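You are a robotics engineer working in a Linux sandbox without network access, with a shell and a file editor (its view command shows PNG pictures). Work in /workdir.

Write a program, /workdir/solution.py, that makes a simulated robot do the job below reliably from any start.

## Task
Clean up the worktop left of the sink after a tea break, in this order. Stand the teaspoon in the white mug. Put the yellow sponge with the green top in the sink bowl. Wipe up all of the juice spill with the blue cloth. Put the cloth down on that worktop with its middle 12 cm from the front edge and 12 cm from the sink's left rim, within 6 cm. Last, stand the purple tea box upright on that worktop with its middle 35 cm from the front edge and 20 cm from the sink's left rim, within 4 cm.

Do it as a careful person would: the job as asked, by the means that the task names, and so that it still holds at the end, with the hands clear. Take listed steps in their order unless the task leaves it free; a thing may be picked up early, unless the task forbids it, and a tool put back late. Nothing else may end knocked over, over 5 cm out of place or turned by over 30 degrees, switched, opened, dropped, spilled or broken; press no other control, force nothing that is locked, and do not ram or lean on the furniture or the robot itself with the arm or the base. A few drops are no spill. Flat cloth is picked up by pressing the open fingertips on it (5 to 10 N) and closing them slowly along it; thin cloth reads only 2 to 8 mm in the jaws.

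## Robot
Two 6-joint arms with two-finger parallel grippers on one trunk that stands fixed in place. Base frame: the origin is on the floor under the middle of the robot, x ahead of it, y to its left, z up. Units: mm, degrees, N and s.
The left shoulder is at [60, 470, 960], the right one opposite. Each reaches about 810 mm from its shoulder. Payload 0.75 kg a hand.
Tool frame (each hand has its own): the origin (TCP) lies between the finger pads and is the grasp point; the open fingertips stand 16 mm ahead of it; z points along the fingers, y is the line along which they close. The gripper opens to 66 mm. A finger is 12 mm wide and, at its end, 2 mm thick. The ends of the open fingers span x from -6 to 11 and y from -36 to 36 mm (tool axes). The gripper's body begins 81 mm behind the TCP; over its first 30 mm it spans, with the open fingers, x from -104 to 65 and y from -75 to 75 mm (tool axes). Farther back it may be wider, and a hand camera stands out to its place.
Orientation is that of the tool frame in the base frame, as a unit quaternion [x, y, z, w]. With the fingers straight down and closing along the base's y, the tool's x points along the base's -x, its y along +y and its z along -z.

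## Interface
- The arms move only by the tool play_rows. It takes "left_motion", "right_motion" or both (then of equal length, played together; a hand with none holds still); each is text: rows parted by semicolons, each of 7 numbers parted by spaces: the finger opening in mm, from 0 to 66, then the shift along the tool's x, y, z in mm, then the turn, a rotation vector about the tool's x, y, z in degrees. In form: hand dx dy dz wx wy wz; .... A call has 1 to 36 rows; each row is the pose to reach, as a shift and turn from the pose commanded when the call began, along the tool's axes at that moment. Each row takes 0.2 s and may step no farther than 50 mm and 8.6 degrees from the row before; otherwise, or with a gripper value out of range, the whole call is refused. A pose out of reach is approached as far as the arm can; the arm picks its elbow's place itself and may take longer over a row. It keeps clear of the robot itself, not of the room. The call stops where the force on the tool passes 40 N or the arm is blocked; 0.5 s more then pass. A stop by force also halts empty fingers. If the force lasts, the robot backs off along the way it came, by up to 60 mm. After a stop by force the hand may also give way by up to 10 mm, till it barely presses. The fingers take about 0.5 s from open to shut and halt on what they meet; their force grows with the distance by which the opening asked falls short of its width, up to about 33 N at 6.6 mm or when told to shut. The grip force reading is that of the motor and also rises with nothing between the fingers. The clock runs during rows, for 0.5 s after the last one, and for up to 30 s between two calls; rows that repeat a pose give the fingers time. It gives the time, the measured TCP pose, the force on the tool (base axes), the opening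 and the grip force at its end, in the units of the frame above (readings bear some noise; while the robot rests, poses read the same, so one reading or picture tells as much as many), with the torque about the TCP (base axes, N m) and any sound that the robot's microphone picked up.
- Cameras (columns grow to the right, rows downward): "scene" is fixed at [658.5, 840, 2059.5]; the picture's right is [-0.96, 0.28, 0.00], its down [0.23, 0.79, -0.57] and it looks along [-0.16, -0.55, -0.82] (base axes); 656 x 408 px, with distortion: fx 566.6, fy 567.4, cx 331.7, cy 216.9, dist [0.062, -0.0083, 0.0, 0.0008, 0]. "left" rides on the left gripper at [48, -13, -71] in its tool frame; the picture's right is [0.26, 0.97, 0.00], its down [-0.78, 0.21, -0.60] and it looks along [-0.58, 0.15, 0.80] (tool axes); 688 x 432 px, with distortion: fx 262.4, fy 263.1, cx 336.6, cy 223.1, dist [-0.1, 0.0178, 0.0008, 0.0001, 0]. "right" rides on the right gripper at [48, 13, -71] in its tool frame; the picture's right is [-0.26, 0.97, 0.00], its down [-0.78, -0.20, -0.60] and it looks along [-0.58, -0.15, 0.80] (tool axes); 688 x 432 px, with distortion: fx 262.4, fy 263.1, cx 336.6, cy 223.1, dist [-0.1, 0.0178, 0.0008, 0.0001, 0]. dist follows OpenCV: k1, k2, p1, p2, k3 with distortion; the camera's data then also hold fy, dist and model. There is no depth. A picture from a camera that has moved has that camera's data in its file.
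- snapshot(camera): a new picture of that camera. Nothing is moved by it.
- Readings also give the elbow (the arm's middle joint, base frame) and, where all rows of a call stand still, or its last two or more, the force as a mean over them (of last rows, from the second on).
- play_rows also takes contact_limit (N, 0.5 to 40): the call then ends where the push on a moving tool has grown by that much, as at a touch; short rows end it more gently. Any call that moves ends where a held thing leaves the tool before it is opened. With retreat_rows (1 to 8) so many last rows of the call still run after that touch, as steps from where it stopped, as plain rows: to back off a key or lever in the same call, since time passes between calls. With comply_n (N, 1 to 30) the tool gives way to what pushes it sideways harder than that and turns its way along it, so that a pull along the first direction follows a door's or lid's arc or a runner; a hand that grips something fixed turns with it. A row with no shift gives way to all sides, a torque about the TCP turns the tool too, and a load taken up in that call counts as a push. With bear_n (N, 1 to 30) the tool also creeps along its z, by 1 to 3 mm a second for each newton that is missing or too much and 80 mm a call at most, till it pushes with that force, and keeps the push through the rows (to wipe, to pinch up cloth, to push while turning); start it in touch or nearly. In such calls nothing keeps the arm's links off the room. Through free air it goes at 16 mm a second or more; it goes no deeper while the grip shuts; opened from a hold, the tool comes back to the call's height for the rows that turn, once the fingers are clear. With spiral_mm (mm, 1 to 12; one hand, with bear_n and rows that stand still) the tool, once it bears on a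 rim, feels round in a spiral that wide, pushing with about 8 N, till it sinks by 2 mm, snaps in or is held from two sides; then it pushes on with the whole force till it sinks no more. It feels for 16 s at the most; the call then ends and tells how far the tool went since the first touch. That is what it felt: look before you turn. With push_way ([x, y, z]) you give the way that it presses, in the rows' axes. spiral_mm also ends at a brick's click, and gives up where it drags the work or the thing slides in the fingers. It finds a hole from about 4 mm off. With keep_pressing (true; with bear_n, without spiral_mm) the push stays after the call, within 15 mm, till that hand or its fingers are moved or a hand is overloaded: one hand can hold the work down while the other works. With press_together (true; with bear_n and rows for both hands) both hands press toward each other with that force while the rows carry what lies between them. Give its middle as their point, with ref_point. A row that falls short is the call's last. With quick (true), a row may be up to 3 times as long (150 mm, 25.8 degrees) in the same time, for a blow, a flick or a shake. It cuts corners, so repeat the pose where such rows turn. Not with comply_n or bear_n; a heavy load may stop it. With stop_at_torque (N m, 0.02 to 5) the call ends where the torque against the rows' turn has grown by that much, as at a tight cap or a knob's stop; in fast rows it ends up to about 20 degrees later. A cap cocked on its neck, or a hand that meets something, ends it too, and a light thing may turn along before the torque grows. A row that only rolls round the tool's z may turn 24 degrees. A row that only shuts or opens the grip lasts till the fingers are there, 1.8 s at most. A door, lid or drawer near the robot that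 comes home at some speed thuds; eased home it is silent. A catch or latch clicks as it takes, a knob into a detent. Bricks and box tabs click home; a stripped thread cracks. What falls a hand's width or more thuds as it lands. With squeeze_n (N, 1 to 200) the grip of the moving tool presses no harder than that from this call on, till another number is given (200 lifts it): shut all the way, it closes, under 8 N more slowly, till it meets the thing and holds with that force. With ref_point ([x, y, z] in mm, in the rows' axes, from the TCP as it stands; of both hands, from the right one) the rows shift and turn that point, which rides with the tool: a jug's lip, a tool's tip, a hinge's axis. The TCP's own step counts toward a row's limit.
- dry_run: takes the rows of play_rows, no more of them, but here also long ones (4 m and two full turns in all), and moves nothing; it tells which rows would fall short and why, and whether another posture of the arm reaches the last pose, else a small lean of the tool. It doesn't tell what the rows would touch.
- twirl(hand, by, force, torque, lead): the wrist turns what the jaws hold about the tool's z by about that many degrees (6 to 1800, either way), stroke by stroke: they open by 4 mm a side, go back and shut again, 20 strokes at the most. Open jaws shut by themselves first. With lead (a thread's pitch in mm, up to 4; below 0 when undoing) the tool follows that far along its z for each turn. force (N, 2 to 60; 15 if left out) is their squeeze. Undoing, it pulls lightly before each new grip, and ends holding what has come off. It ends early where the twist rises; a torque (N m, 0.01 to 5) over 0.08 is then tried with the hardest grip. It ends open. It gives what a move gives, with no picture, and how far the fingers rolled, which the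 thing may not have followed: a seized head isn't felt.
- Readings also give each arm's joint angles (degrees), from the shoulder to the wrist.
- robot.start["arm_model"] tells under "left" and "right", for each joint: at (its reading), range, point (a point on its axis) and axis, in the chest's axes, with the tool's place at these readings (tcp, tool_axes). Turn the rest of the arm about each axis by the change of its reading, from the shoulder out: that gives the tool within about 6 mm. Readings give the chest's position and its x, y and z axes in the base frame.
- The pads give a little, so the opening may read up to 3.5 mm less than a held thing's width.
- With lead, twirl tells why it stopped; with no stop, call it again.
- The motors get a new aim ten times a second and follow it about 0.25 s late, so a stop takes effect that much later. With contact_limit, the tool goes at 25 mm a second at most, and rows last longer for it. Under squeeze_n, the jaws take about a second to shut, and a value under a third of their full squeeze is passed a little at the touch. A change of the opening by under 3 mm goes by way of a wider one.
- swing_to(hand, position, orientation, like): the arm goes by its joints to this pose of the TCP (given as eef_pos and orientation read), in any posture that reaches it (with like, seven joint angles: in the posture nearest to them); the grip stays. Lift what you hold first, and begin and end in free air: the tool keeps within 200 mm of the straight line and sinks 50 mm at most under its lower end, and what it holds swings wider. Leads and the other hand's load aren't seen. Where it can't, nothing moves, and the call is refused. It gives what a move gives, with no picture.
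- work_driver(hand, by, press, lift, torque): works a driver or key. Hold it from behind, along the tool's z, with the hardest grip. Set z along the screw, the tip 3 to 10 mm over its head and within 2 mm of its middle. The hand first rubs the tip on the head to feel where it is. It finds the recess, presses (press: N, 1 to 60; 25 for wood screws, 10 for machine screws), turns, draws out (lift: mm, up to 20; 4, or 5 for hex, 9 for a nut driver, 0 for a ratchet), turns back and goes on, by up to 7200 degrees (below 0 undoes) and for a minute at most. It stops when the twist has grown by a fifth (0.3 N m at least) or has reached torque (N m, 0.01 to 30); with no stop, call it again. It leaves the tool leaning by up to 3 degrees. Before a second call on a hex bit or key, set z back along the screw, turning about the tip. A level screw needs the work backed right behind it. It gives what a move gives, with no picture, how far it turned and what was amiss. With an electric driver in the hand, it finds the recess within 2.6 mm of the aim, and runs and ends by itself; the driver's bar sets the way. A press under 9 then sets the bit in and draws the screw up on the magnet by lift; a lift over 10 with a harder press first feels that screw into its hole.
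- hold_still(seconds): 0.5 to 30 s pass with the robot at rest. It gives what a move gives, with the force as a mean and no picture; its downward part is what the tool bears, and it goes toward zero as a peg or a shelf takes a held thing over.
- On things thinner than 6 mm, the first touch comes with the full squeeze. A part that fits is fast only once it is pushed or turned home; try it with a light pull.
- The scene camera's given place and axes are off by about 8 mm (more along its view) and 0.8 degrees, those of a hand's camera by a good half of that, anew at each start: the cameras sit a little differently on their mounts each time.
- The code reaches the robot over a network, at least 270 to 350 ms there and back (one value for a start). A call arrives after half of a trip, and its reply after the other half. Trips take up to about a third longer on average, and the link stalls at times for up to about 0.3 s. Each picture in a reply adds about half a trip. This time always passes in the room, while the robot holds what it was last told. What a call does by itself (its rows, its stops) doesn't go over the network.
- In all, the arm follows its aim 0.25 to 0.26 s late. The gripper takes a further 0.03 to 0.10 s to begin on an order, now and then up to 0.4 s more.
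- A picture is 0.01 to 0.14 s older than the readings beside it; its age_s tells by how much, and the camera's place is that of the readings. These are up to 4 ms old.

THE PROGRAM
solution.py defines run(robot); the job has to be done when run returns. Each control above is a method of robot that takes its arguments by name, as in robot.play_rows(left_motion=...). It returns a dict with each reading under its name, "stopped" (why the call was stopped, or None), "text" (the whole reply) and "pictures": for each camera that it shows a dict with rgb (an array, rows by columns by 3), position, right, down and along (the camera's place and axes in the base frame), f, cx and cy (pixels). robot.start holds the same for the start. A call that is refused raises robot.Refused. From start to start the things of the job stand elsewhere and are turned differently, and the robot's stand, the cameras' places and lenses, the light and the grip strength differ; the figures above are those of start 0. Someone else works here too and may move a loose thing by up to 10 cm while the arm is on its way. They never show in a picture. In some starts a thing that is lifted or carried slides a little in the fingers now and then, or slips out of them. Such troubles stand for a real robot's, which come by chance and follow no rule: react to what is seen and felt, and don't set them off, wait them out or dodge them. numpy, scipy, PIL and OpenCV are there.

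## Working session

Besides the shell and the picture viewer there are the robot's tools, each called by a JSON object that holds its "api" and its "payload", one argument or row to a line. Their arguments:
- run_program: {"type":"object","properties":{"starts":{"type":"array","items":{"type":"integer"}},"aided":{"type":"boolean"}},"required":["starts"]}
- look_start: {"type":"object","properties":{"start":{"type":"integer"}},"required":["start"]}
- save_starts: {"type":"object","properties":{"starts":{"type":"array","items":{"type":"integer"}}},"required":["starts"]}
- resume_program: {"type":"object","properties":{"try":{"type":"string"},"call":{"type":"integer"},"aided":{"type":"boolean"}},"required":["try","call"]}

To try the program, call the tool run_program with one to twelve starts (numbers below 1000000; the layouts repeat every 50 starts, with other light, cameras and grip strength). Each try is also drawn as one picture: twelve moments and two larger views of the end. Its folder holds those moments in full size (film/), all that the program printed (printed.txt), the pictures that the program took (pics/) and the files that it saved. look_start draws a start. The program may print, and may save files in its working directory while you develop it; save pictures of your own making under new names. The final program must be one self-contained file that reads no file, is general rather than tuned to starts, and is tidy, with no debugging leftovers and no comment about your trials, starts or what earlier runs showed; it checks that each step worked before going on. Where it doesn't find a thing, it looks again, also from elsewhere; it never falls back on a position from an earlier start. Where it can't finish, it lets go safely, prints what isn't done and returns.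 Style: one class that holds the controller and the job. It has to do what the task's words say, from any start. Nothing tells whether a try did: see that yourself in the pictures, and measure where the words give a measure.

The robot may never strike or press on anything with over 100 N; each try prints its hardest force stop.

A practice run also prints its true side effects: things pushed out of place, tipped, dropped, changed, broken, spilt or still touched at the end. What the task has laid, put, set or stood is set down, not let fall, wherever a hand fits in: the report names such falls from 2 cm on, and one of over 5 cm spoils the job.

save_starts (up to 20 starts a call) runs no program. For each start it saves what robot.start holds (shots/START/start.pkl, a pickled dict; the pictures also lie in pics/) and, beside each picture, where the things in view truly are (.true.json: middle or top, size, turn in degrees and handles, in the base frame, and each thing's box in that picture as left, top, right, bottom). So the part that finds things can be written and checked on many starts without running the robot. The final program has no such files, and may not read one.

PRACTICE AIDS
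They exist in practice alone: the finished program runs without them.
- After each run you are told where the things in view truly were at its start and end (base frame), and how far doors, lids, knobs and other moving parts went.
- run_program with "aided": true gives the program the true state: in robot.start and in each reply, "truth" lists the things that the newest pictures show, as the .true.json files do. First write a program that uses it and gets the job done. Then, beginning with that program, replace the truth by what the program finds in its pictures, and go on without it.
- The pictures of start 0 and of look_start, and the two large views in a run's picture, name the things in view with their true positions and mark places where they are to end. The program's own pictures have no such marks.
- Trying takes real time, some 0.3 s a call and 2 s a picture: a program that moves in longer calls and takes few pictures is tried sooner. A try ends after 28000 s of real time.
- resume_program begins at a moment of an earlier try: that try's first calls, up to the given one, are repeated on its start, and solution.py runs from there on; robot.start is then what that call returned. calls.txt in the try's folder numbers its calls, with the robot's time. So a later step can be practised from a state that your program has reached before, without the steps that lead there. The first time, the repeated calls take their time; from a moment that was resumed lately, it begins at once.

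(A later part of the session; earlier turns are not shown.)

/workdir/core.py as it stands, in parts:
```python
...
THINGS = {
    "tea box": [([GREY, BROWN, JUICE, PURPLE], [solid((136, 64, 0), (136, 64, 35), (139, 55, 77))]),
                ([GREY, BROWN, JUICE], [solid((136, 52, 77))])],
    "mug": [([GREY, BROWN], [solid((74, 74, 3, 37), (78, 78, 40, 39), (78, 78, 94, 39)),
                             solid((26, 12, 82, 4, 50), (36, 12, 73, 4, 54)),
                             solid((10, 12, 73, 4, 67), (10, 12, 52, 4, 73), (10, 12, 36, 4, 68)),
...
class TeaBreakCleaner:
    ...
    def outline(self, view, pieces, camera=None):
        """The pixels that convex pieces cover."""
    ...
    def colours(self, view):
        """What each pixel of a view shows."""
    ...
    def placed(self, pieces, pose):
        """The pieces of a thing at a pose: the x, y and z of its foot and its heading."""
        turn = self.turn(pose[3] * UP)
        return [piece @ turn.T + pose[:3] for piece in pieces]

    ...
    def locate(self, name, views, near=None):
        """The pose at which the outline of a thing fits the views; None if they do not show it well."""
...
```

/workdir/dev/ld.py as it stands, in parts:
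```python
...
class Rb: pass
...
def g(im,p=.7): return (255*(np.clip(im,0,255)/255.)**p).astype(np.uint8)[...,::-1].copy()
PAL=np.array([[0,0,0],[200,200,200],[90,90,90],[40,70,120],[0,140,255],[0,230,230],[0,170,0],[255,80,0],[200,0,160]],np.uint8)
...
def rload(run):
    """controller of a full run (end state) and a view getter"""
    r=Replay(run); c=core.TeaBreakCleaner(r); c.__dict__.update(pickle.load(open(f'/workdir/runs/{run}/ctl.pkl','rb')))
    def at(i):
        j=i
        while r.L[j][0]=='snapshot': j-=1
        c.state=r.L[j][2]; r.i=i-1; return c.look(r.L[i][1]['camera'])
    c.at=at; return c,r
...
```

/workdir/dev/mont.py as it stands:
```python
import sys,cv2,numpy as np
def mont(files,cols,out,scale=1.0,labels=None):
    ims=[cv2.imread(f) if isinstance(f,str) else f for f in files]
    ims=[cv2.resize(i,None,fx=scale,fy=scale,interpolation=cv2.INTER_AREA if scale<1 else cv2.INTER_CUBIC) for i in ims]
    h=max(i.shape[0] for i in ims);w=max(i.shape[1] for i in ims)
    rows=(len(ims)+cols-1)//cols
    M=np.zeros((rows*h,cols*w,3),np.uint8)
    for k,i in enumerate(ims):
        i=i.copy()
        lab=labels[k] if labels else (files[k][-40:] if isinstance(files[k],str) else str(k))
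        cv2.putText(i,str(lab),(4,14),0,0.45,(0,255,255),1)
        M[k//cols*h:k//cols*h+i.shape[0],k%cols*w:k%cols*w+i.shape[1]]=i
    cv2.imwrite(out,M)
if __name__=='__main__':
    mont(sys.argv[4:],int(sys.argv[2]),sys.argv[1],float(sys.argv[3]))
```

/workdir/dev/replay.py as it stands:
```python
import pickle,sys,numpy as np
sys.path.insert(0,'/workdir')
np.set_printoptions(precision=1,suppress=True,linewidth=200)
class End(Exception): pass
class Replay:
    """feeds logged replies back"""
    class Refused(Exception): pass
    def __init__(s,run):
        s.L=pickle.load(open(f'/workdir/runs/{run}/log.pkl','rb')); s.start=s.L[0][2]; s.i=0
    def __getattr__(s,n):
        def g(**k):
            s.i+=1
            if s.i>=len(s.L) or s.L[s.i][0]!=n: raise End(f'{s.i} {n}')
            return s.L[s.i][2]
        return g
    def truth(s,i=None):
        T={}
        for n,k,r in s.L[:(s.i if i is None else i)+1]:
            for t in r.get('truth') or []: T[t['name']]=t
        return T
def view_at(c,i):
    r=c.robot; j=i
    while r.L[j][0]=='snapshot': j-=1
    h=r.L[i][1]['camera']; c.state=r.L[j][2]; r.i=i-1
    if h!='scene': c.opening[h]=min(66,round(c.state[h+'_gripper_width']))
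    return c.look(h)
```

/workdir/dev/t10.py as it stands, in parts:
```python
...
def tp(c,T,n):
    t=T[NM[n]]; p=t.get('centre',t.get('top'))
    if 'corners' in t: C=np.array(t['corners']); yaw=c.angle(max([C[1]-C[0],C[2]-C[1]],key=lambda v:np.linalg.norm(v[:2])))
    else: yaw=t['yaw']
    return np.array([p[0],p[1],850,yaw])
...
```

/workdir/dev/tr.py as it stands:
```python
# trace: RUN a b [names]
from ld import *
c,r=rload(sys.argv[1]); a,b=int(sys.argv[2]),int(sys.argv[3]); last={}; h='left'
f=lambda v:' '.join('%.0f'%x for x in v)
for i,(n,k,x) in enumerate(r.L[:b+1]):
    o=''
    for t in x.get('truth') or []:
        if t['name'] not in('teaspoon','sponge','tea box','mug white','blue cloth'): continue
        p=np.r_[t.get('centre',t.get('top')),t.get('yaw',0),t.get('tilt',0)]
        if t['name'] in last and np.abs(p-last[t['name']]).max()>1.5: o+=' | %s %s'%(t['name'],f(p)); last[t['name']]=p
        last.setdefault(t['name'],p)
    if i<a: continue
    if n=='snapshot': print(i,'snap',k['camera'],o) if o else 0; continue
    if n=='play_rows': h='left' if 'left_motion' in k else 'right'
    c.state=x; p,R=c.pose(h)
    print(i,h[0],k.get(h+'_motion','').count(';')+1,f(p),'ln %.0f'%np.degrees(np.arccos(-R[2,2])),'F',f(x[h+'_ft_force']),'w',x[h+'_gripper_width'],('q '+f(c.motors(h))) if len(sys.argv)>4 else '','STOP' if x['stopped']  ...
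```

View /workdir/v/a.jpg

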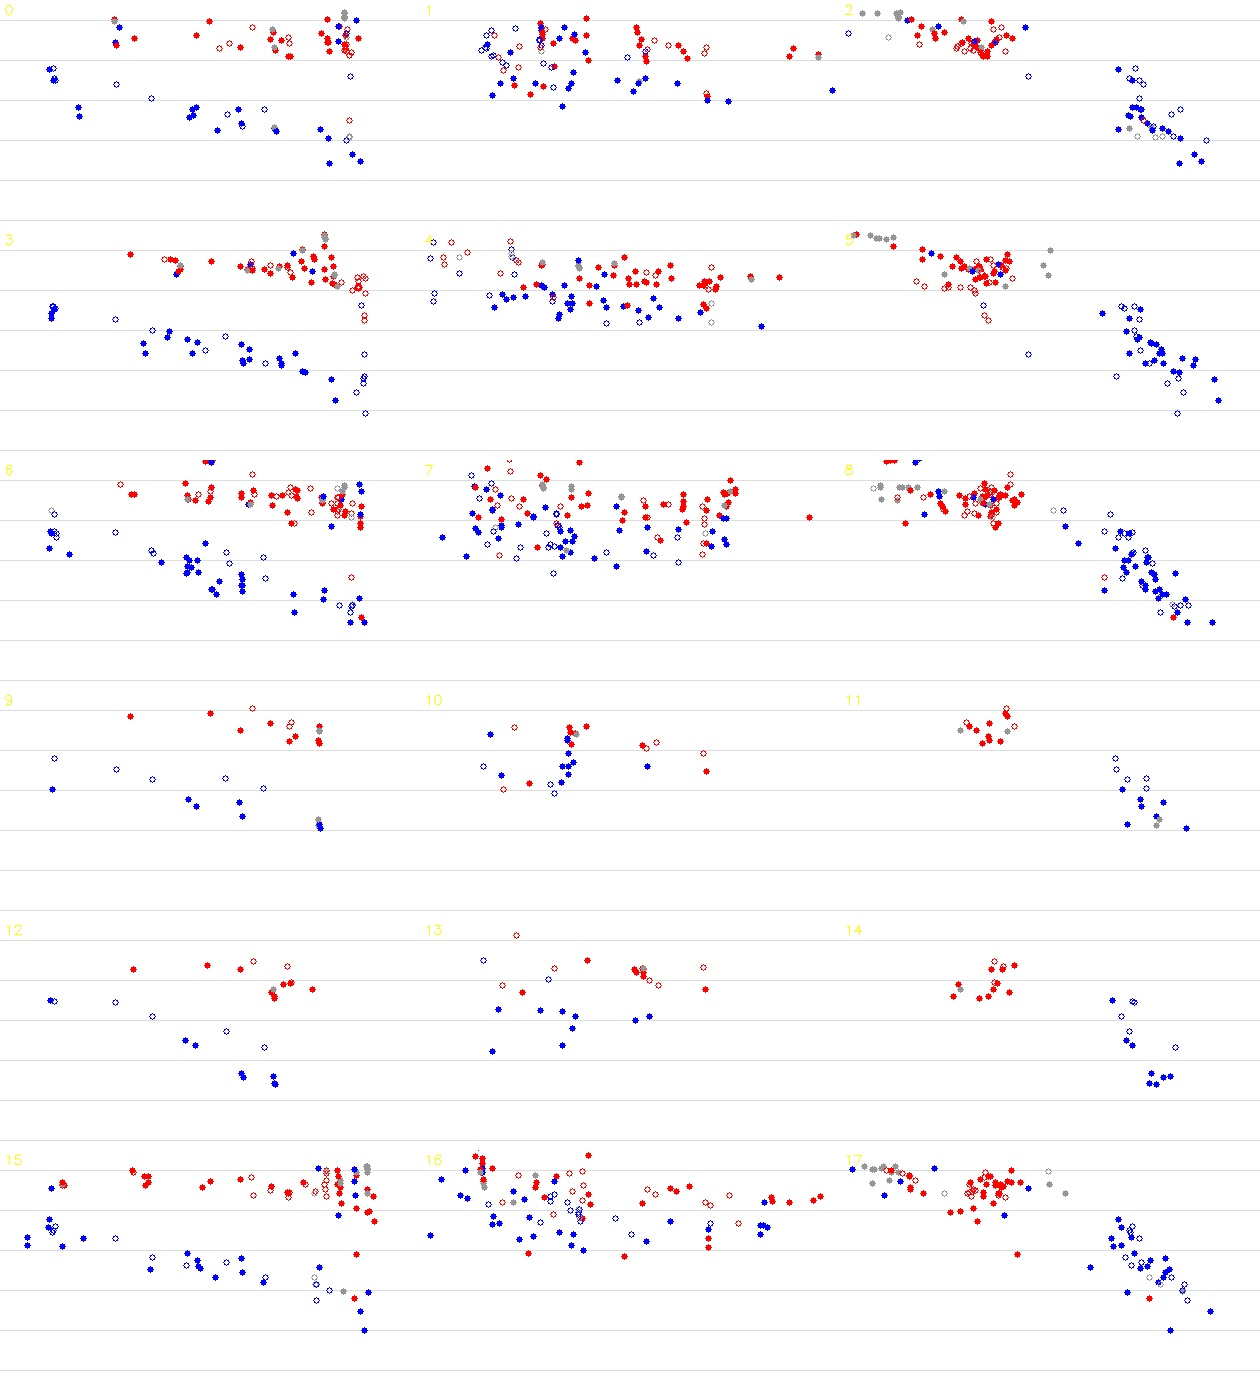

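```bash
cd /workdir && grep -h "tea box \(f\|g\)" runs/014_start[1236]/notes.txt | cut -c1-150; python3 dev/tr.py 014_start6 240 245;  python3 dev/tr.py 014_start6 287 291; cat > dev/t16.py <<'E'
from ld import *
from t10 import tp
ims=[]
for run,n in (('014_start6',0),('014_start6',1),('014_start5',0)):
    c,r=rload(run); i=[int(l.split()[0]) for l in open(f'runs/{run}/notes.txt') if 'tea box found' in l][n]
    for j in [j for j in range(i+1) if r.L[j][0]=='snapshot'][-2:]:
        v=c.at(j); c.places={}; p=c.locate('tea box',[v],tp(c,r.truth(j),'tea box')); print(p,tp(c,r.truth(j),'tea box'),c.quality)
        for im in(g(v['rgb']),PAL[c.colours(v)]):
            if p is not None:
              for _,pc in core.THINGS['tea box']: cv2.drawContours(im,cv2.findContours(c.outline(v,c.placed(pc,p)),0,1)[0],-1,(0,0,255))
            ims.append(im)
mont(ims,4,'v/a.jpg',.62)
E
python3 dev/t16.py
```

```text
132 tea box found [322.  221.5 850.   89. ] closer [0.1 4.5 0.  0. ] 0.71 0.99 shift [0.1 4.5 0. ]
135 tea box gripped [0.3 1.  1.1] 60.20
189 tea box found [418.4 221.2 850.   95. ] closer [ 0.4  2.   0.  -2. ] 0.52 0.99 shift [0.4 2.  0. ]
192 tea box gripped [ 0.4 -0.3  1.6] 60.20
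248 tea box found [422.1 221.5 850.  145.5] closer [67.8 -7.2  0.   0. ] 1.00 0.99 shift [67.8 -7.2  0. ]
255 tea box found [490.7 211.2 850.  146. ] closer [-0.8  0.6  0.  -3. ] 0.64 0.99 shift [-0.8  0.6  0. ]
257 tea box gripped [ 1.6 -0.3  1.9] 59.90
243 tea box found [363.5 241.  850.   88. ] closer [0.6 4.  0.  0. ] 0.82 0.99 shift [0.6 4.  0. ]
246 tea box gripped [ 1.  -0.3  2.9] 59.90
302 tea box found [362.7 244.3 850.  143. ] closer [ 0.3  0.4  0.  -1.5] 0.72 0.99 shift [0.3 0.4 0. ]
304 tea box gripped [ 0.  -0.9 -0.4] 60.10
242 tea box found [327.7 206.7 850.  104. ] closer [ 0.4 -2.5  0.  -4. ] 0.85 0.93 shift [ 0.4 -2.5  0. ]
287 tea box found [330.1 199.5 850.  103. ] closer [ 0.1 -1.   0.  -3. ] 0.78 0.99 shift [ 0.1 -1.   0. ]
289 tea box gripped [-0.6 -1.7  2.5] 60.10
240 l 9 327 207 958 ln 35 F 1 1 7 w 65.7   
241 l 3 328 206 959 ln 35 F -10 7 -3 w 65.7   
243 l 2 328 204 959 ln 35 F -6 7 1 w 65.7   
244 l 7 332 199 948 ln 38 F -1 3 2 w 65.7  STOP  | tea box 322 210 889 -78 0
245 l 2 332 199 949 ln 38 F -1 1 1 w 65.8   
288 l 7 330 199 925 ln 35 F 0 1 7 w 65.7   
289 l 5 329 198 925 ln 35 F 0 2 6 w 60.1    | tea box 324 210 889 -77 0
290 l 5 328 199 956 ln 35 F 1 -2 -13 w 60.1    | tea box 322 212 920 -78 1
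291 l 19 330 198 962 ln 35 F 2 -1 5 w 48.1  STOP  | tea box 323 207 889 -76 0
[327.7 206.7 850.  104. ] [319. 216. 850. -78.] (np.float64(0.965), np.float32(0.99458444))
[327.4 204.  850.   99.5] [319. 216. 850. -78.] (np.float64(0.86), np.float32(0.92499864))
[330.1 199.5 850.  103. ] [323. 210. 850. -78.] (np.float64(0.95), np.float32(0.99310887))
[333.  198.3 850.  103. ] [323. 210. 850. -78.] (np.float64(0.84), np.float32(0.9939607))
[339.2 143.3 850.  111.5] [332. 153. 850. 111.] (np.float64(0.96), np.float32(0.99482065))
[342.9 136.6 850.  110. ] [332. 153. 850. 111.] (np.float64(0.65), np.float32(0.9917858))
```

View /workdir/v/a.jpg

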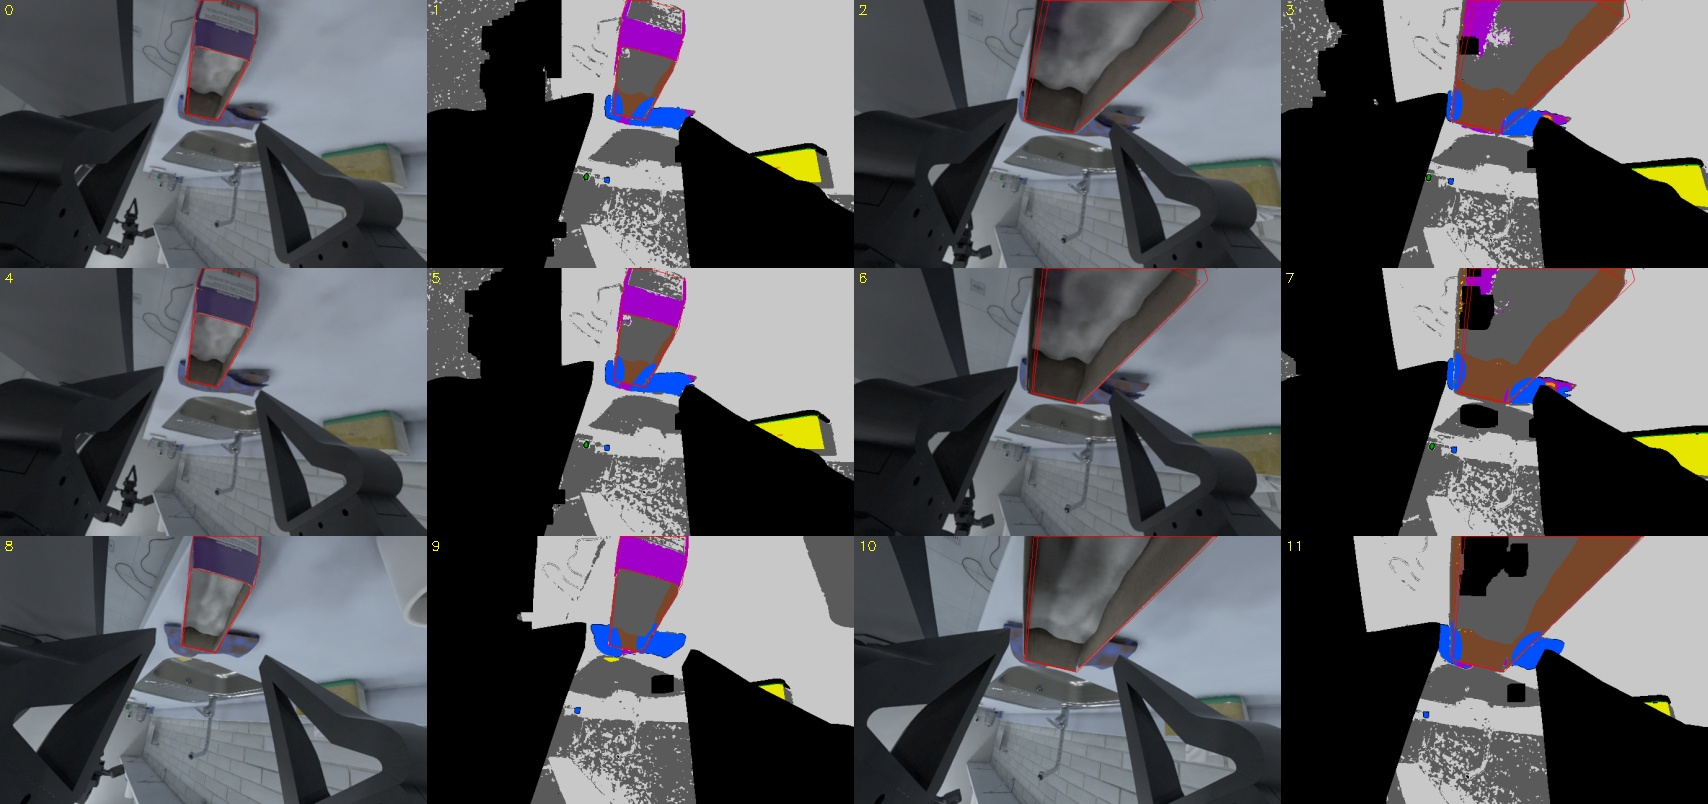

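```bash
cd /workdir && wc -l core.py && sed -n 1,400p core.py
```

```text
1073 core.py
"""Clears the worktop after a tea break: spoon, sponge, spill, cloth, tea box."""
from itertools import product

import cv2
import numpy as np
from scipy import ndimage
from scipy.optimize import least_squares
from scipy.spatial import ConvexHull
from scipy.spatial.transform import Rotation

# Where things are to end: mm from the front edge and from the sink's left rim.
CLOTH_GOAL, BOX_GOAL = (120, 120), (350, 200)
ATTEMPTS = 2

HANDS = ("left", "right")
OTHER = {"left": "right", "right": "left"}
JOINTS = [0, 1, 3, 4, 5, 6]
UP = np.array([0.0, 0.0, 1.0])
# Degrees by which the joints trail their command: against their motion, and under the arm's weight.
FRICTION = np.array([0.11, 0.45, 0.34, 0.12, 0.18, 0.17])
SAG = np.array([0.0, 0.05, 0.4, 0.0, 0.0, 0.0])
SHOULDER_FRICTION_PER_MM, SHOULDER_SAG_PER_MM = 0.00102, 0.00247
STRAIGHT_ELBOW = 12.0
# Likely errors of an arm: six joints (degrees), camera place (mm), camera axes (degrees), shoulder place (mm).
OFFSET_SPREAD = [1.5, 0.4, 0.5, 3, 3, 3, 5, 5, 6, 0.4, 0.4, 0.4, 3, 3, 2]
# Straight edges of the outline of an open finger, in the tool frame.
FINGER_EDGES = np.array([[[14.5, 48.3, -15], [8.9, 37.3, 12]],
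                         [[5.5, 33.0, 15.7], [1.0, 33.0, 15.7]],
                         [[-2.7, 33.3, 12], [-12.4, 36.0, -15]]])
# Views of the first look round: x, y, z, heading of the hand, outward lean, sideways lean.
SURVEY = {
    "left": [(330, 330, 1140, 10, 0, 0), (330, 150, 1140, -10, 5, 0), (420, 110, 1080, -70, 5, 12),
             (480, 300, 1130, -100, 5, -5), (400, 420, 1080, -50, -8, 10), (520, 260, 1100, -20, 20, -10),
             (470, 160, 1105, 50, 12, 0), (420, 260, 1070, 100, -5, 10), (380, 200, 1150, 25, 10, -12)],
    "right": [(310, -330, 1140, 0, 0, 0), (420, -200, 1090, -70, 0, 10), (330, -130, 1130, -15, 5, -10),
              (400, -20, 1090, 20, 20, 8), (460, -160, 1115, 90, 12, 0), (380, -120, 1060, 130, -5, -10),
              (350, -250, 1120, 55, 10, 10)],
}
PARK = {"left": (270, 480, 1130), "right": (270, -420, 1130)}

# What a pixel shows. GREY is the warm grey of china, steel and tea bags; BARE is the bluish worktop.
HIDDEN, BARE, GREY, BROWN, JUICE, YELLOW, GREEN, BLUE, PURPLE = range(9)
# Corners of a shut finger's cross-sections from its tip to its root, in the tool frame.
FINGER = np.array([[[x, y, z] for x in span for y in (0, thick)] for z, span, thick in
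                   ((16.5, (-3, 10), 3), (-15, (-13, 15), 16), (-45, (-23, 23), 30), (-75, (-30, 30), 40))], float)
CELL = 4.0
GRID = np.dstack([*np.mgrid[180:900:CELL, -520:760:CELL], np.zeros((180, 320))])


def slab(length, width, height, corner=1.0, ahead=0.0):
    """Points round a level rectangle with round corners."""
    around = np.radians(np.arange(11.25, 360, 22.5))
    ways = np.c_[np.cos(around), np.sin(around)]
    flat = np.sign(ways) * [length / 2 - corner, width / 2 - corner] + corner * ways + [ahead, 0]
    flat = np.concatenate([np.linspace(a, b, int(np.linalg.norm(b - a) / 20) + 1, endpoint=False)
                           for a, b in zip(flat, np.roll(flat, -1, 0))])
    return np.c_[flat, np.full(len(flat), height)]


def solid(*slabs):
    return np.concatenate([slab(*sizes) for sizes in slabs])


# Each thing as layers: the colours of a layer, and the convex pieces whose outline has these colours.
THINGS = {
    "tea box": [([GREY, BROWN, JUICE, PURPLE], [solid((136, 64, 0), (136, 64, 35), (139, 55, 77))]),
                ([GREY, BROWN, JUICE], [solid((136, 52, 77))])],
    "mug": [([GREY, BROWN], [solid((74, 74, 3, 37), (78, 78, 40, 39), (78, 78, 94, 39)),
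                             solid((26, 12, 82, 4, 50), (36, 12, 73, 4, 54)),
                             solid((10, 12, 73, 4, 67), (10, 12, 52, 4, 73), (10, 12, 36, 4, 68)),
                             solid((10, 12, 36, 4, 68), (14, 12, 12, 4, 42))])],
    "sponge": [([GREEN, YELLOW], [solid((92, 62, 2, 5), (92, 62, 30, 5))])],
    "spoon": [([GREY, BROWN], [solid((47, 8, 8, 4), (32, 28, 7, 14)),
                               solid((45, 7, 7, 3, -90), (45, 7, 8, 3, -90)),
                               solid((47, 4, 8, 2, -44), (47, 4, 9, 2, -44))])],
}
# The rail, the camera bar and the wrist of a hand, in the tool frame.
HAND = solid((64, 150, -81, 8), (64, 150, -115, 8), (169, 70, -81, 8, -20), (169, 70, -125, 8, -20),
             (34, 60, -60, 5, 48), (80, 80, -160, 40), (80, 80, -200, 40), (80, 80, -235, 40))
# Fingers that read less than this have lost the thing.
LEAST_WIDTH = {"spoon": 1.2, "sponge": 5.0, "cloth": 1.2, "tea box": 25.0}
# The room that the handle of a spoon in the mug may take.
SPOON_IN_MUG = solid((78, 78, 94, 39), (120, 120, 130, 60), (90, 90, 142, 45))


class Mishap(Exception):
    """A step went otherwise than planned."""


class TeaBreakCleaner:
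    """The controller of both arms, the perception and the job."""

    def __init__(self, robot):
        self.robot = robot
        self.state = robot.start
        self.model, self.mount, self.offset, self.opening, self.fingers = {}, {}, {}, {}, {}
        self.aim, self.way, self.attitudes = {}, {}, {}
        self.views, self.cast, self.places, self.load = [], {}, {}, {}
        self.cloth = self.spill = self.corner = self.worktop = self.sink = None
        self.wanted, self.walls = list(THINGS), []
        self.top = 850.0
        chest, axes = np.array(self.state["chest position"]), np.array(self.state["chest axes"])
        for hand in HANDS:
            given = self.state["arm_model"][hand]
            axis = np.array(given["axis"])[JOINTS] @ axes
            self.model[hand] = dict(
                at=np.array(given["at"])[JOINTS], range=np.array(given["range"])[JOINTS],
                point=np.array(given["point"])[JOINTS] @ axes + chest,
                axis=axis / np.linalg.norm(axis, axis=1, keepdims=True),
                tcp=np.array(given["tcp"]) @ axes + chest, tool=self.frame(np.array(given["tool_axes"]) @ axes))
            place, turn = self.read_pose(hand)
            picture = self.state["pictures"][hand]
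            self.mount[hand] = (turn.T @ (picture["position"] - place), turn.T @ self.camera_axes(picture))
            self.offset[hand] = np.zeros(15)
            self.opening[hand] = 66.0
            self.aim[hand], self.way[hand], self.attitudes[hand] = self.motors(hand), np.zeros(6), turn

    # ------------------------------------------------------------------ geometry

    @staticmethod
    def turn(vector):
        """Rotation matrices of rotation vectors in degrees."""
        return Rotation.from_rotvec(vector, degrees=True).as_matrix()

    @staticmethod
    def turn_vector(matrix):
        return Rotation.from_matrix(matrix).as_rotvec(degrees=True)

    @staticmethod
    def frame(axes):
        """The rotation matrix nearest to three rounded axes."""
        u, _, vt = np.linalg.svd(np.array(axes, float).T)
        return u @ vt

    def camera_axes(self, picture):
        return self.frame([picture["right"], picture["down"], picture["along"]])

    @staticmethod
    def heading(degrees):
        return np.array([np.cos(np.radians(degrees)), np.sin(np.radians(degrees)), 0.0])

    @staticmethod
    def angle(vector):
        return np.degrees(np.arctan2(vector[1], vector[0]))

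    def bearing(self, hand, place):
        """Direction from the shoulder to a place, seen from above."""
        return self.angle(np.asarray(place[:2]) - self.model[hand]["point"][0, :2])

    def attitude(self, heading, lean=0.0, toward=None):
        """Fingers down with the camera facing `heading`, then leant so that they point `toward`."""
        toward = heading if toward is None else toward
        return self.turn(lean * self.heading(toward - 90)) @ self.turn(heading * UP) @ np.diag([-1.0, 1.0, -1.0])

    # ---------------------------------------------------------------- kinematics

    def chain(self, hand, joints):
        """Tool place and axes, joint axes and joint points for joint angles (..., 6)."""
        model = self.model[hand]
        change = np.asarray(joints) - model["at"]
        turns = self.turn((change[..., None] * model["axis"]).reshape(-1, 3)).reshape(change.shape + (3, 3))
        total = np.broadcast_to(np.eye(3), change.shape[:-1] + (3, 3))
        place, axes, points = np.zeros(change.shape[:-1] + (3,)), [], []
        for j, link in enumerate(np.diff(model["point"], axis=0, prepend=0)):
            place = place + total @ link
            points.append(place)
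            axes.append(total @ model["axis"][j])
            total = total @ turns[..., j, :, :]
        place = place + total @ (model["tcp"] - model["point"][-1])
        return place, total @ model["tool"], np.stack(axes, -2), np.stack(points, -2)

    def solve(self, hand, place, turn, guess=None):
        """Joint angles for a tool pose, and by how many mm they miss it."""
        model = self.model[hand]
        joints = self.first_guess(hand, place, turn) if guess is None else np.array(guess, float)
        for _ in range(30):
            now, now_turn, axes, points = self.chain(hand, joints)
            error = np.r_[place - now, 200 * np.radians(self.turn_vector(turn @ now_turn.T))]
            if np.linalg.norm(error) < 0.05:
                break
            jacobian = np.c_[np.cross(axes, now - points), 200 * axes].T
            step = np.degrees(np.linalg.solve(jacobian.T @ jacobian + 30 * np.eye(6), jacobian.T @ error))
            joints = joints + step * min(1.0, 30 / np.abs(step).max())
            joints[2] = max(joints[2], STRAIGHT_ELBOW + 2)
        joints[5] = (joints[5] + 180) % 360 - 180
        return joints, np.linalg.norm(error)

    def first_guess(self, hand, place, turn):
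        """An elbow-up posture that points at the pose and has about its roll."""
        model = self.model[hand]
        swing = (self.bearing(hand, place - 200 * turn[:, 2]) - self.bearing(hand, model["point"][4]))
        joints = np.array([model["at"][0] + swing * model["axis"][0, 2], 35, 70, 0, 75, 0])
        outward = turn[:, 2] @ self.heading(self.bearing(hand, place))
        joints[4] -= np.degrees(np.arctan2(outward, -turn[2, 2]))
        _, now_turn, axes, _ = self.chain(hand, joints)
        joints[5] = self.angle(now_turn.T @ turn[:, 0]) * np.sign(axes[5] @ now_turn[:, 2])
        return joints

    def posture(self, hand, place, turn):
        """Motor angles that truly put the tool at a pose; None where it is out of reach."""
        joints, miss = self.solve(hand, place - self.offset[hand][12:], turn)
        joints = joints - self.offset[hand][:6]
        joints[5] = (joints[5] + 180) % 360 - 180
        low, high = self.model[hand]["range"].T
        inside = np.all(joints > low + 3) and np.all(joints < high - 3) and joints[2] > STRAIGHT_ELBOW + 10
        return joints if miss < 1 and inside else None

    def read_pose(self, hand):
        return np.array(self.state[hand + "_eef_pos"]), Rotation.from_quat(self.state[hand + "_orientation"]).as_matrix()

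    def motors(self, hand, pose=None):
        """Motor angles, made finer by the read tool pose."""
        coarse = np.array(self.state[hand + "_joint angles"])[JOINTS]
        return self.solve(hand, *(pose or self.read_pose(hand)), coarse)[0]

    def pose(self, hand):
        """Where the tool truly is."""
        place, turn = self.chain(hand, self.motors(hand) + self.offset[hand][:6])[:2]
        return place + self.offset[hand][12:], turn

    # -------------------------------------------------------------------- motion

    def command(self, hand, joints, way):
        """The tool pose to ask for, so that joints which turn `way` come to rest at these angles."""
        reach = np.linalg.norm((self.chain(hand, joints)[0] - self.model[hand]["point"][0])[:2])
        friction, sag = FRICTION.copy(), SAG.copy()
        friction[1] += SHOULDER_FRICTION_PER_MM * reach
        sag[1] += SHOULDER_SAG_PER_MM * reach
        return joints + way * friction - sag

    def play(self, hand, path, rest=0, **options):
        """Runs the motors through a list of angles, a row each."""
        anchor, way = self.aim[hand], self.way[hand]
        stages = [(anchor, way)]
        for joints in path:
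            moved = np.abs(joints - anchor) > 0.06
            new_way, anchor = np.where(moved, np.sign(joints - anchor), way), np.where(moved, joints, anchor)
            if np.any(new_way[1:3] != way[1:3]):
                stages.append((stages[-1][0], new_way))
            way = new_way
            stages.append((joints, way))
        stages += stages[-1:] * rest
        while len(stages) > 1:
            places, turns = self.chain(hand, np.array([self.command(hand, *stage) for stage in stages[:37]]))[:2]
            rows = np.c_[(places - places[0]) @ turns[0], self.turn_vector(turns[0].T @ turns)][1:]
            rows = rows[np.cumsum(np.linalg.norm(rows[:, 3:], axis=1) > 160) == 0]
            text = "; ".join(" ".join(f"{value:.2f}" for value in (self.opening[hand], *row)) for row in rows)
            self.state = self.robot.play_rows(**{hand + "_motion": text}, **options)
            stages = stages[len(rows):]
            self.aim[hand], self.way[hand] = stages[0]
            if self.state["stopped"]:
                self.aim[hand], self.way[hand] = self.motors(hand), np.zeros(6)
                self.attitudes[hand] = self.pose(hand)[1]
                raise Mishap(f"the {hand} arm was stopped: {self.state['stopped']}")
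            if hand in self.load and not self.holds(hand):
                raise Mishap(f"the {self.load[hand]['name']} has left the fingers")

    def route(self, hand, start, goal, step=35.0):
        """Motor angles that take the tool along a straight line, by `step` mm or 7 degrees at most."""
        joints = np.linspace(start, goal, 40) + self.offset[hand][:6]
        line = np.linspace(*self.chain(hand, joints[[0, -1]])[0], len(joints))
        ways = np.array([[1, 0, 0, 0, 0, 0], [0, 1, 0, 0, -1, 0], [0, 0, 1, 0, -1, 0]], float)
        for _ in range(5):
            places, turns, axes, points = self.chain(hand, joints)
            slopes = ways @ np.cross(axes, places[:, None] - points)
            change = np.linalg.solve(slopes @ slopes.transpose(0, 2, 1) + 300 * np.eye(3),
                                     slopes @ (line - places)[..., None])
            joints = joints + np.degrees(change[..., 0]) @ ways
        swings = np.linalg.norm(self.turn_vector(turns[1:] @ turns[:-1].transpose(0, 2, 1)), axis=1)
        rows = np.r_[0, np.cumsum(np.maximum(np.linalg.norm(line[1] - line[0]) / step, swings / 7) + 1e-6)]
        marks = np.linspace(0, rows[-1], int(rows[-1]) + 2)[1:]
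        return np.array([np.interp(marks, rows, angles) for angles in joints.T]).T - self.offset[hand][:6]

    def move(self, hand, place, turn=None, step=35.0, pressing=False, **options):
        """Takes the tool straight to a pose. A pressing tool goes on from where it was sent, not from where it is."""
        if not pressing:
            self.aim[hand] = self.motors(hand)
        turn = self.attitudes[hand] if turn is None else turn
        goal = self.posture(hand, place, turn)
        if goal is None:
            raise Mishap(f"the {hand} hand cannot reach {np.round(place)}")
        self.attitudes[hand] = turn
        self.play(hand, self.route(hand, self.aim[hand], goal, step), **options)

    def settle(self, hand, place, turn=None, within=1.5, step=20.0):
        """Moves, then corrects what the soft joints have left."""
        for _ in range(4):
            self.move(hand, place, turn, step, rest=1)
            if np.linalg.norm((self.pose(hand)[0] - place) * [1, 1, 0.5]) < within:
                break

    def press(self, hand, place, lag, beyond=15.0):
        """Lowers the tool to a place and on, till something holds it `lag` mm over its aim; gives that aim."""
        aim = np.array(place, float)
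        while True:
            self.move(hand, aim, step=6, rest=1, pressing=True)
            height = self.pose(hand)[0][2]
            if height - aim[2] > 0.8 * lag or height < place[2] - beyond:
                return aim
            aim[2] = min(height - lag, aim[2] - 2)

    def grip(self, hand, opening, rows=1, **options):
        """Sets the opening of the fingers with the arm at rest."""
        self.opening[hand] = opening
        self.play(hand, [], rest=rows, **options)

    def width(self, hand):
        return self.state[hand + "_gripper_width"]

    # ------------------------------------------------------------------ planning

    def body(self, hand, motors, opening=None):
        """Points on the hand, its load and the forearm, for a list of motor angles."""
        places, turns, _, points = self.chain(hand, np.array(motors) + self.offset[hand][:6])
        half = (self.width(hand) if opening is None else opening) / 2
        finger = np.linspace(FINGER[:-1], FINGER[1:], 3).reshape(-1, 3) + [0, half, 0]
        own = [HAND, finger, finger * [1, -1, 1]] + ([self.load[hand]["points"]] if hand in self.load else [])
        cloud = places[:, None] + np.concatenate(own) @ turns.transpose(0, 2, 1)
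        forearm = np.linspace(points[:, 2], points[:, 4], 12) - 45 * UP
        return np.r_[cloud.reshape(-1, 3), forearm.reshape(-1, 3)] + self.offset[hand][12:]

    def obstacles(self, hand, but=None):
        """The bounding planes of each piece that a hand has to keep clear of."""
        pieces = [piece for name, pose in self.places.items() if name != but
                  for piece in self.placed(THINGS[name][0][1], pose)]
        if "spoon" not in self.wanted and "mug" in self.places:
            pieces += self.placed([SPOON_IN_MUG], self.places["mug"])
        if self.cloth is not None and but != "cloth":
            pieces.append(np.r_[self.cloth, self.cloth + 15 * UP])
        other = self.body(OTHER[hand], [self.motors(OTHER[hand])])
        return ([np.unique(ConvexHull(piece).equations.round(3), axis=0) for piece in pieces]
                + [ConvexHull(other[::7]).equations - [0, 0, 0, 30]] + self.walls)

    @staticmethod
    def clearance(points, obstacles):
        return min((points @ planes[:, :3].T + planes[:, 3]).max(1).min() for planes in obstacles)

    def lifted(self, hand, place, turn, height):
        """The place at a height over this one, drawn toward the shoulder as far as the arm needs."""
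        for inward in range(0, 300, 12):
            above = np.r_[place[:2], max(height, place[2])] - inward * self.heading(self.bearing(hand, place))
            if self.posture(hand, above, turn) is not None:
                return above
        raise Mishap(f"the {hand} hand cannot get above {np.round(place)}")

    def rise(self, hand, by, step=15.0):
        place, turn = self.pose(hand)[0], self.attitudes[hand]
        self.move(hand, self.lifted(hand, place, turn, place[2] + by), turn, step)

    def travel(self, hand, place, turn, step=35.0):
        """Takes the tool to a pose, as far over the things on the way as it has to be."""
        if self.posture(hand, place, turn) is None:
            raise Mishap(f"the {hand} hand cannot reach {np.round(place)}")
        obstacles, ends = self.obstacles(hand), [(self.pose(hand)[0], self.attitudes[hand]), (np.array(place), turn)]
        for height in np.r_[np.arange(min(ends[0][0][2], place[2]), self.top + 270, 25), self.top + 270]:
            stops = [self.posture(hand, self.lifted(hand, *end, height), end[1]) for end in ends]
            if self.clearance(self.body(hand, self.route(hand, *stops, 25)), obstacles) > 18:
                break
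        stops = [self.motors(hand), *stops, self.posture(hand, place, turn)]
        self.aim[hand], self.attitudes[hand] = stops[0], turn
        if height <= ends[0][0][2]:
            del stops[1]
        self.play(hand, np.concatenate([self.route(hand, *leg, step) for leg in zip(stops, stops[1:])]), rest=1)

    def park(self, hand):
        if np.linalg.norm(self.pose(hand)[0] - PARK[hand]) > 40:
            self.travel(hand, PARK[hand], self.attitude(0), step=40)

    def choose(self, hand, options, obstacles, opening=None, room=25.0):
        """Of options (cost, turn, places), the cheapest that is in reach and has room; None if there is none."""
        best, least = None, np.inf
        for option in sorted(options, key=lambda option: option[0]):
            cost, turn, places = option
            if cost >= least:
                break
            motors = []
            for place in places:
                motors.append(self.posture(hand, place, turn))
                if motors[-1] is None:
                    break
            else:
                free = self.clearance(self.body(hand, motors, opening), obstacles)
                cost += max(room - free, 0) ** 2 / 8 + 0.05 * abs(motors[0][3]) + 0.02 * abs(motors[0][5])
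                if cost < least and free > -12:
                    best, least = option, cost
        return best

    # ------------------------------------------------------------------- cameras

    def look(self, hand):
        """A new view of a hand's camera."""
        view = dict(self.robot.snapshot(camera=hand)["pictures"][hand], hand=hand, opening=self.width(hand))
        shift, axes = self.mount[hand]
        turn = self.camera_axes(view) @ axes.T
        view["motors"] = self.motors(hand, (view["position"] - turn @ shift, turn))
        view["eye"], view["axes"] = self.camera_pose(hand, view["motors"], self.offset[hand])
        return view

    def true_mount(self, hand, offset):
        shift, axes = self.mount[hand]
```

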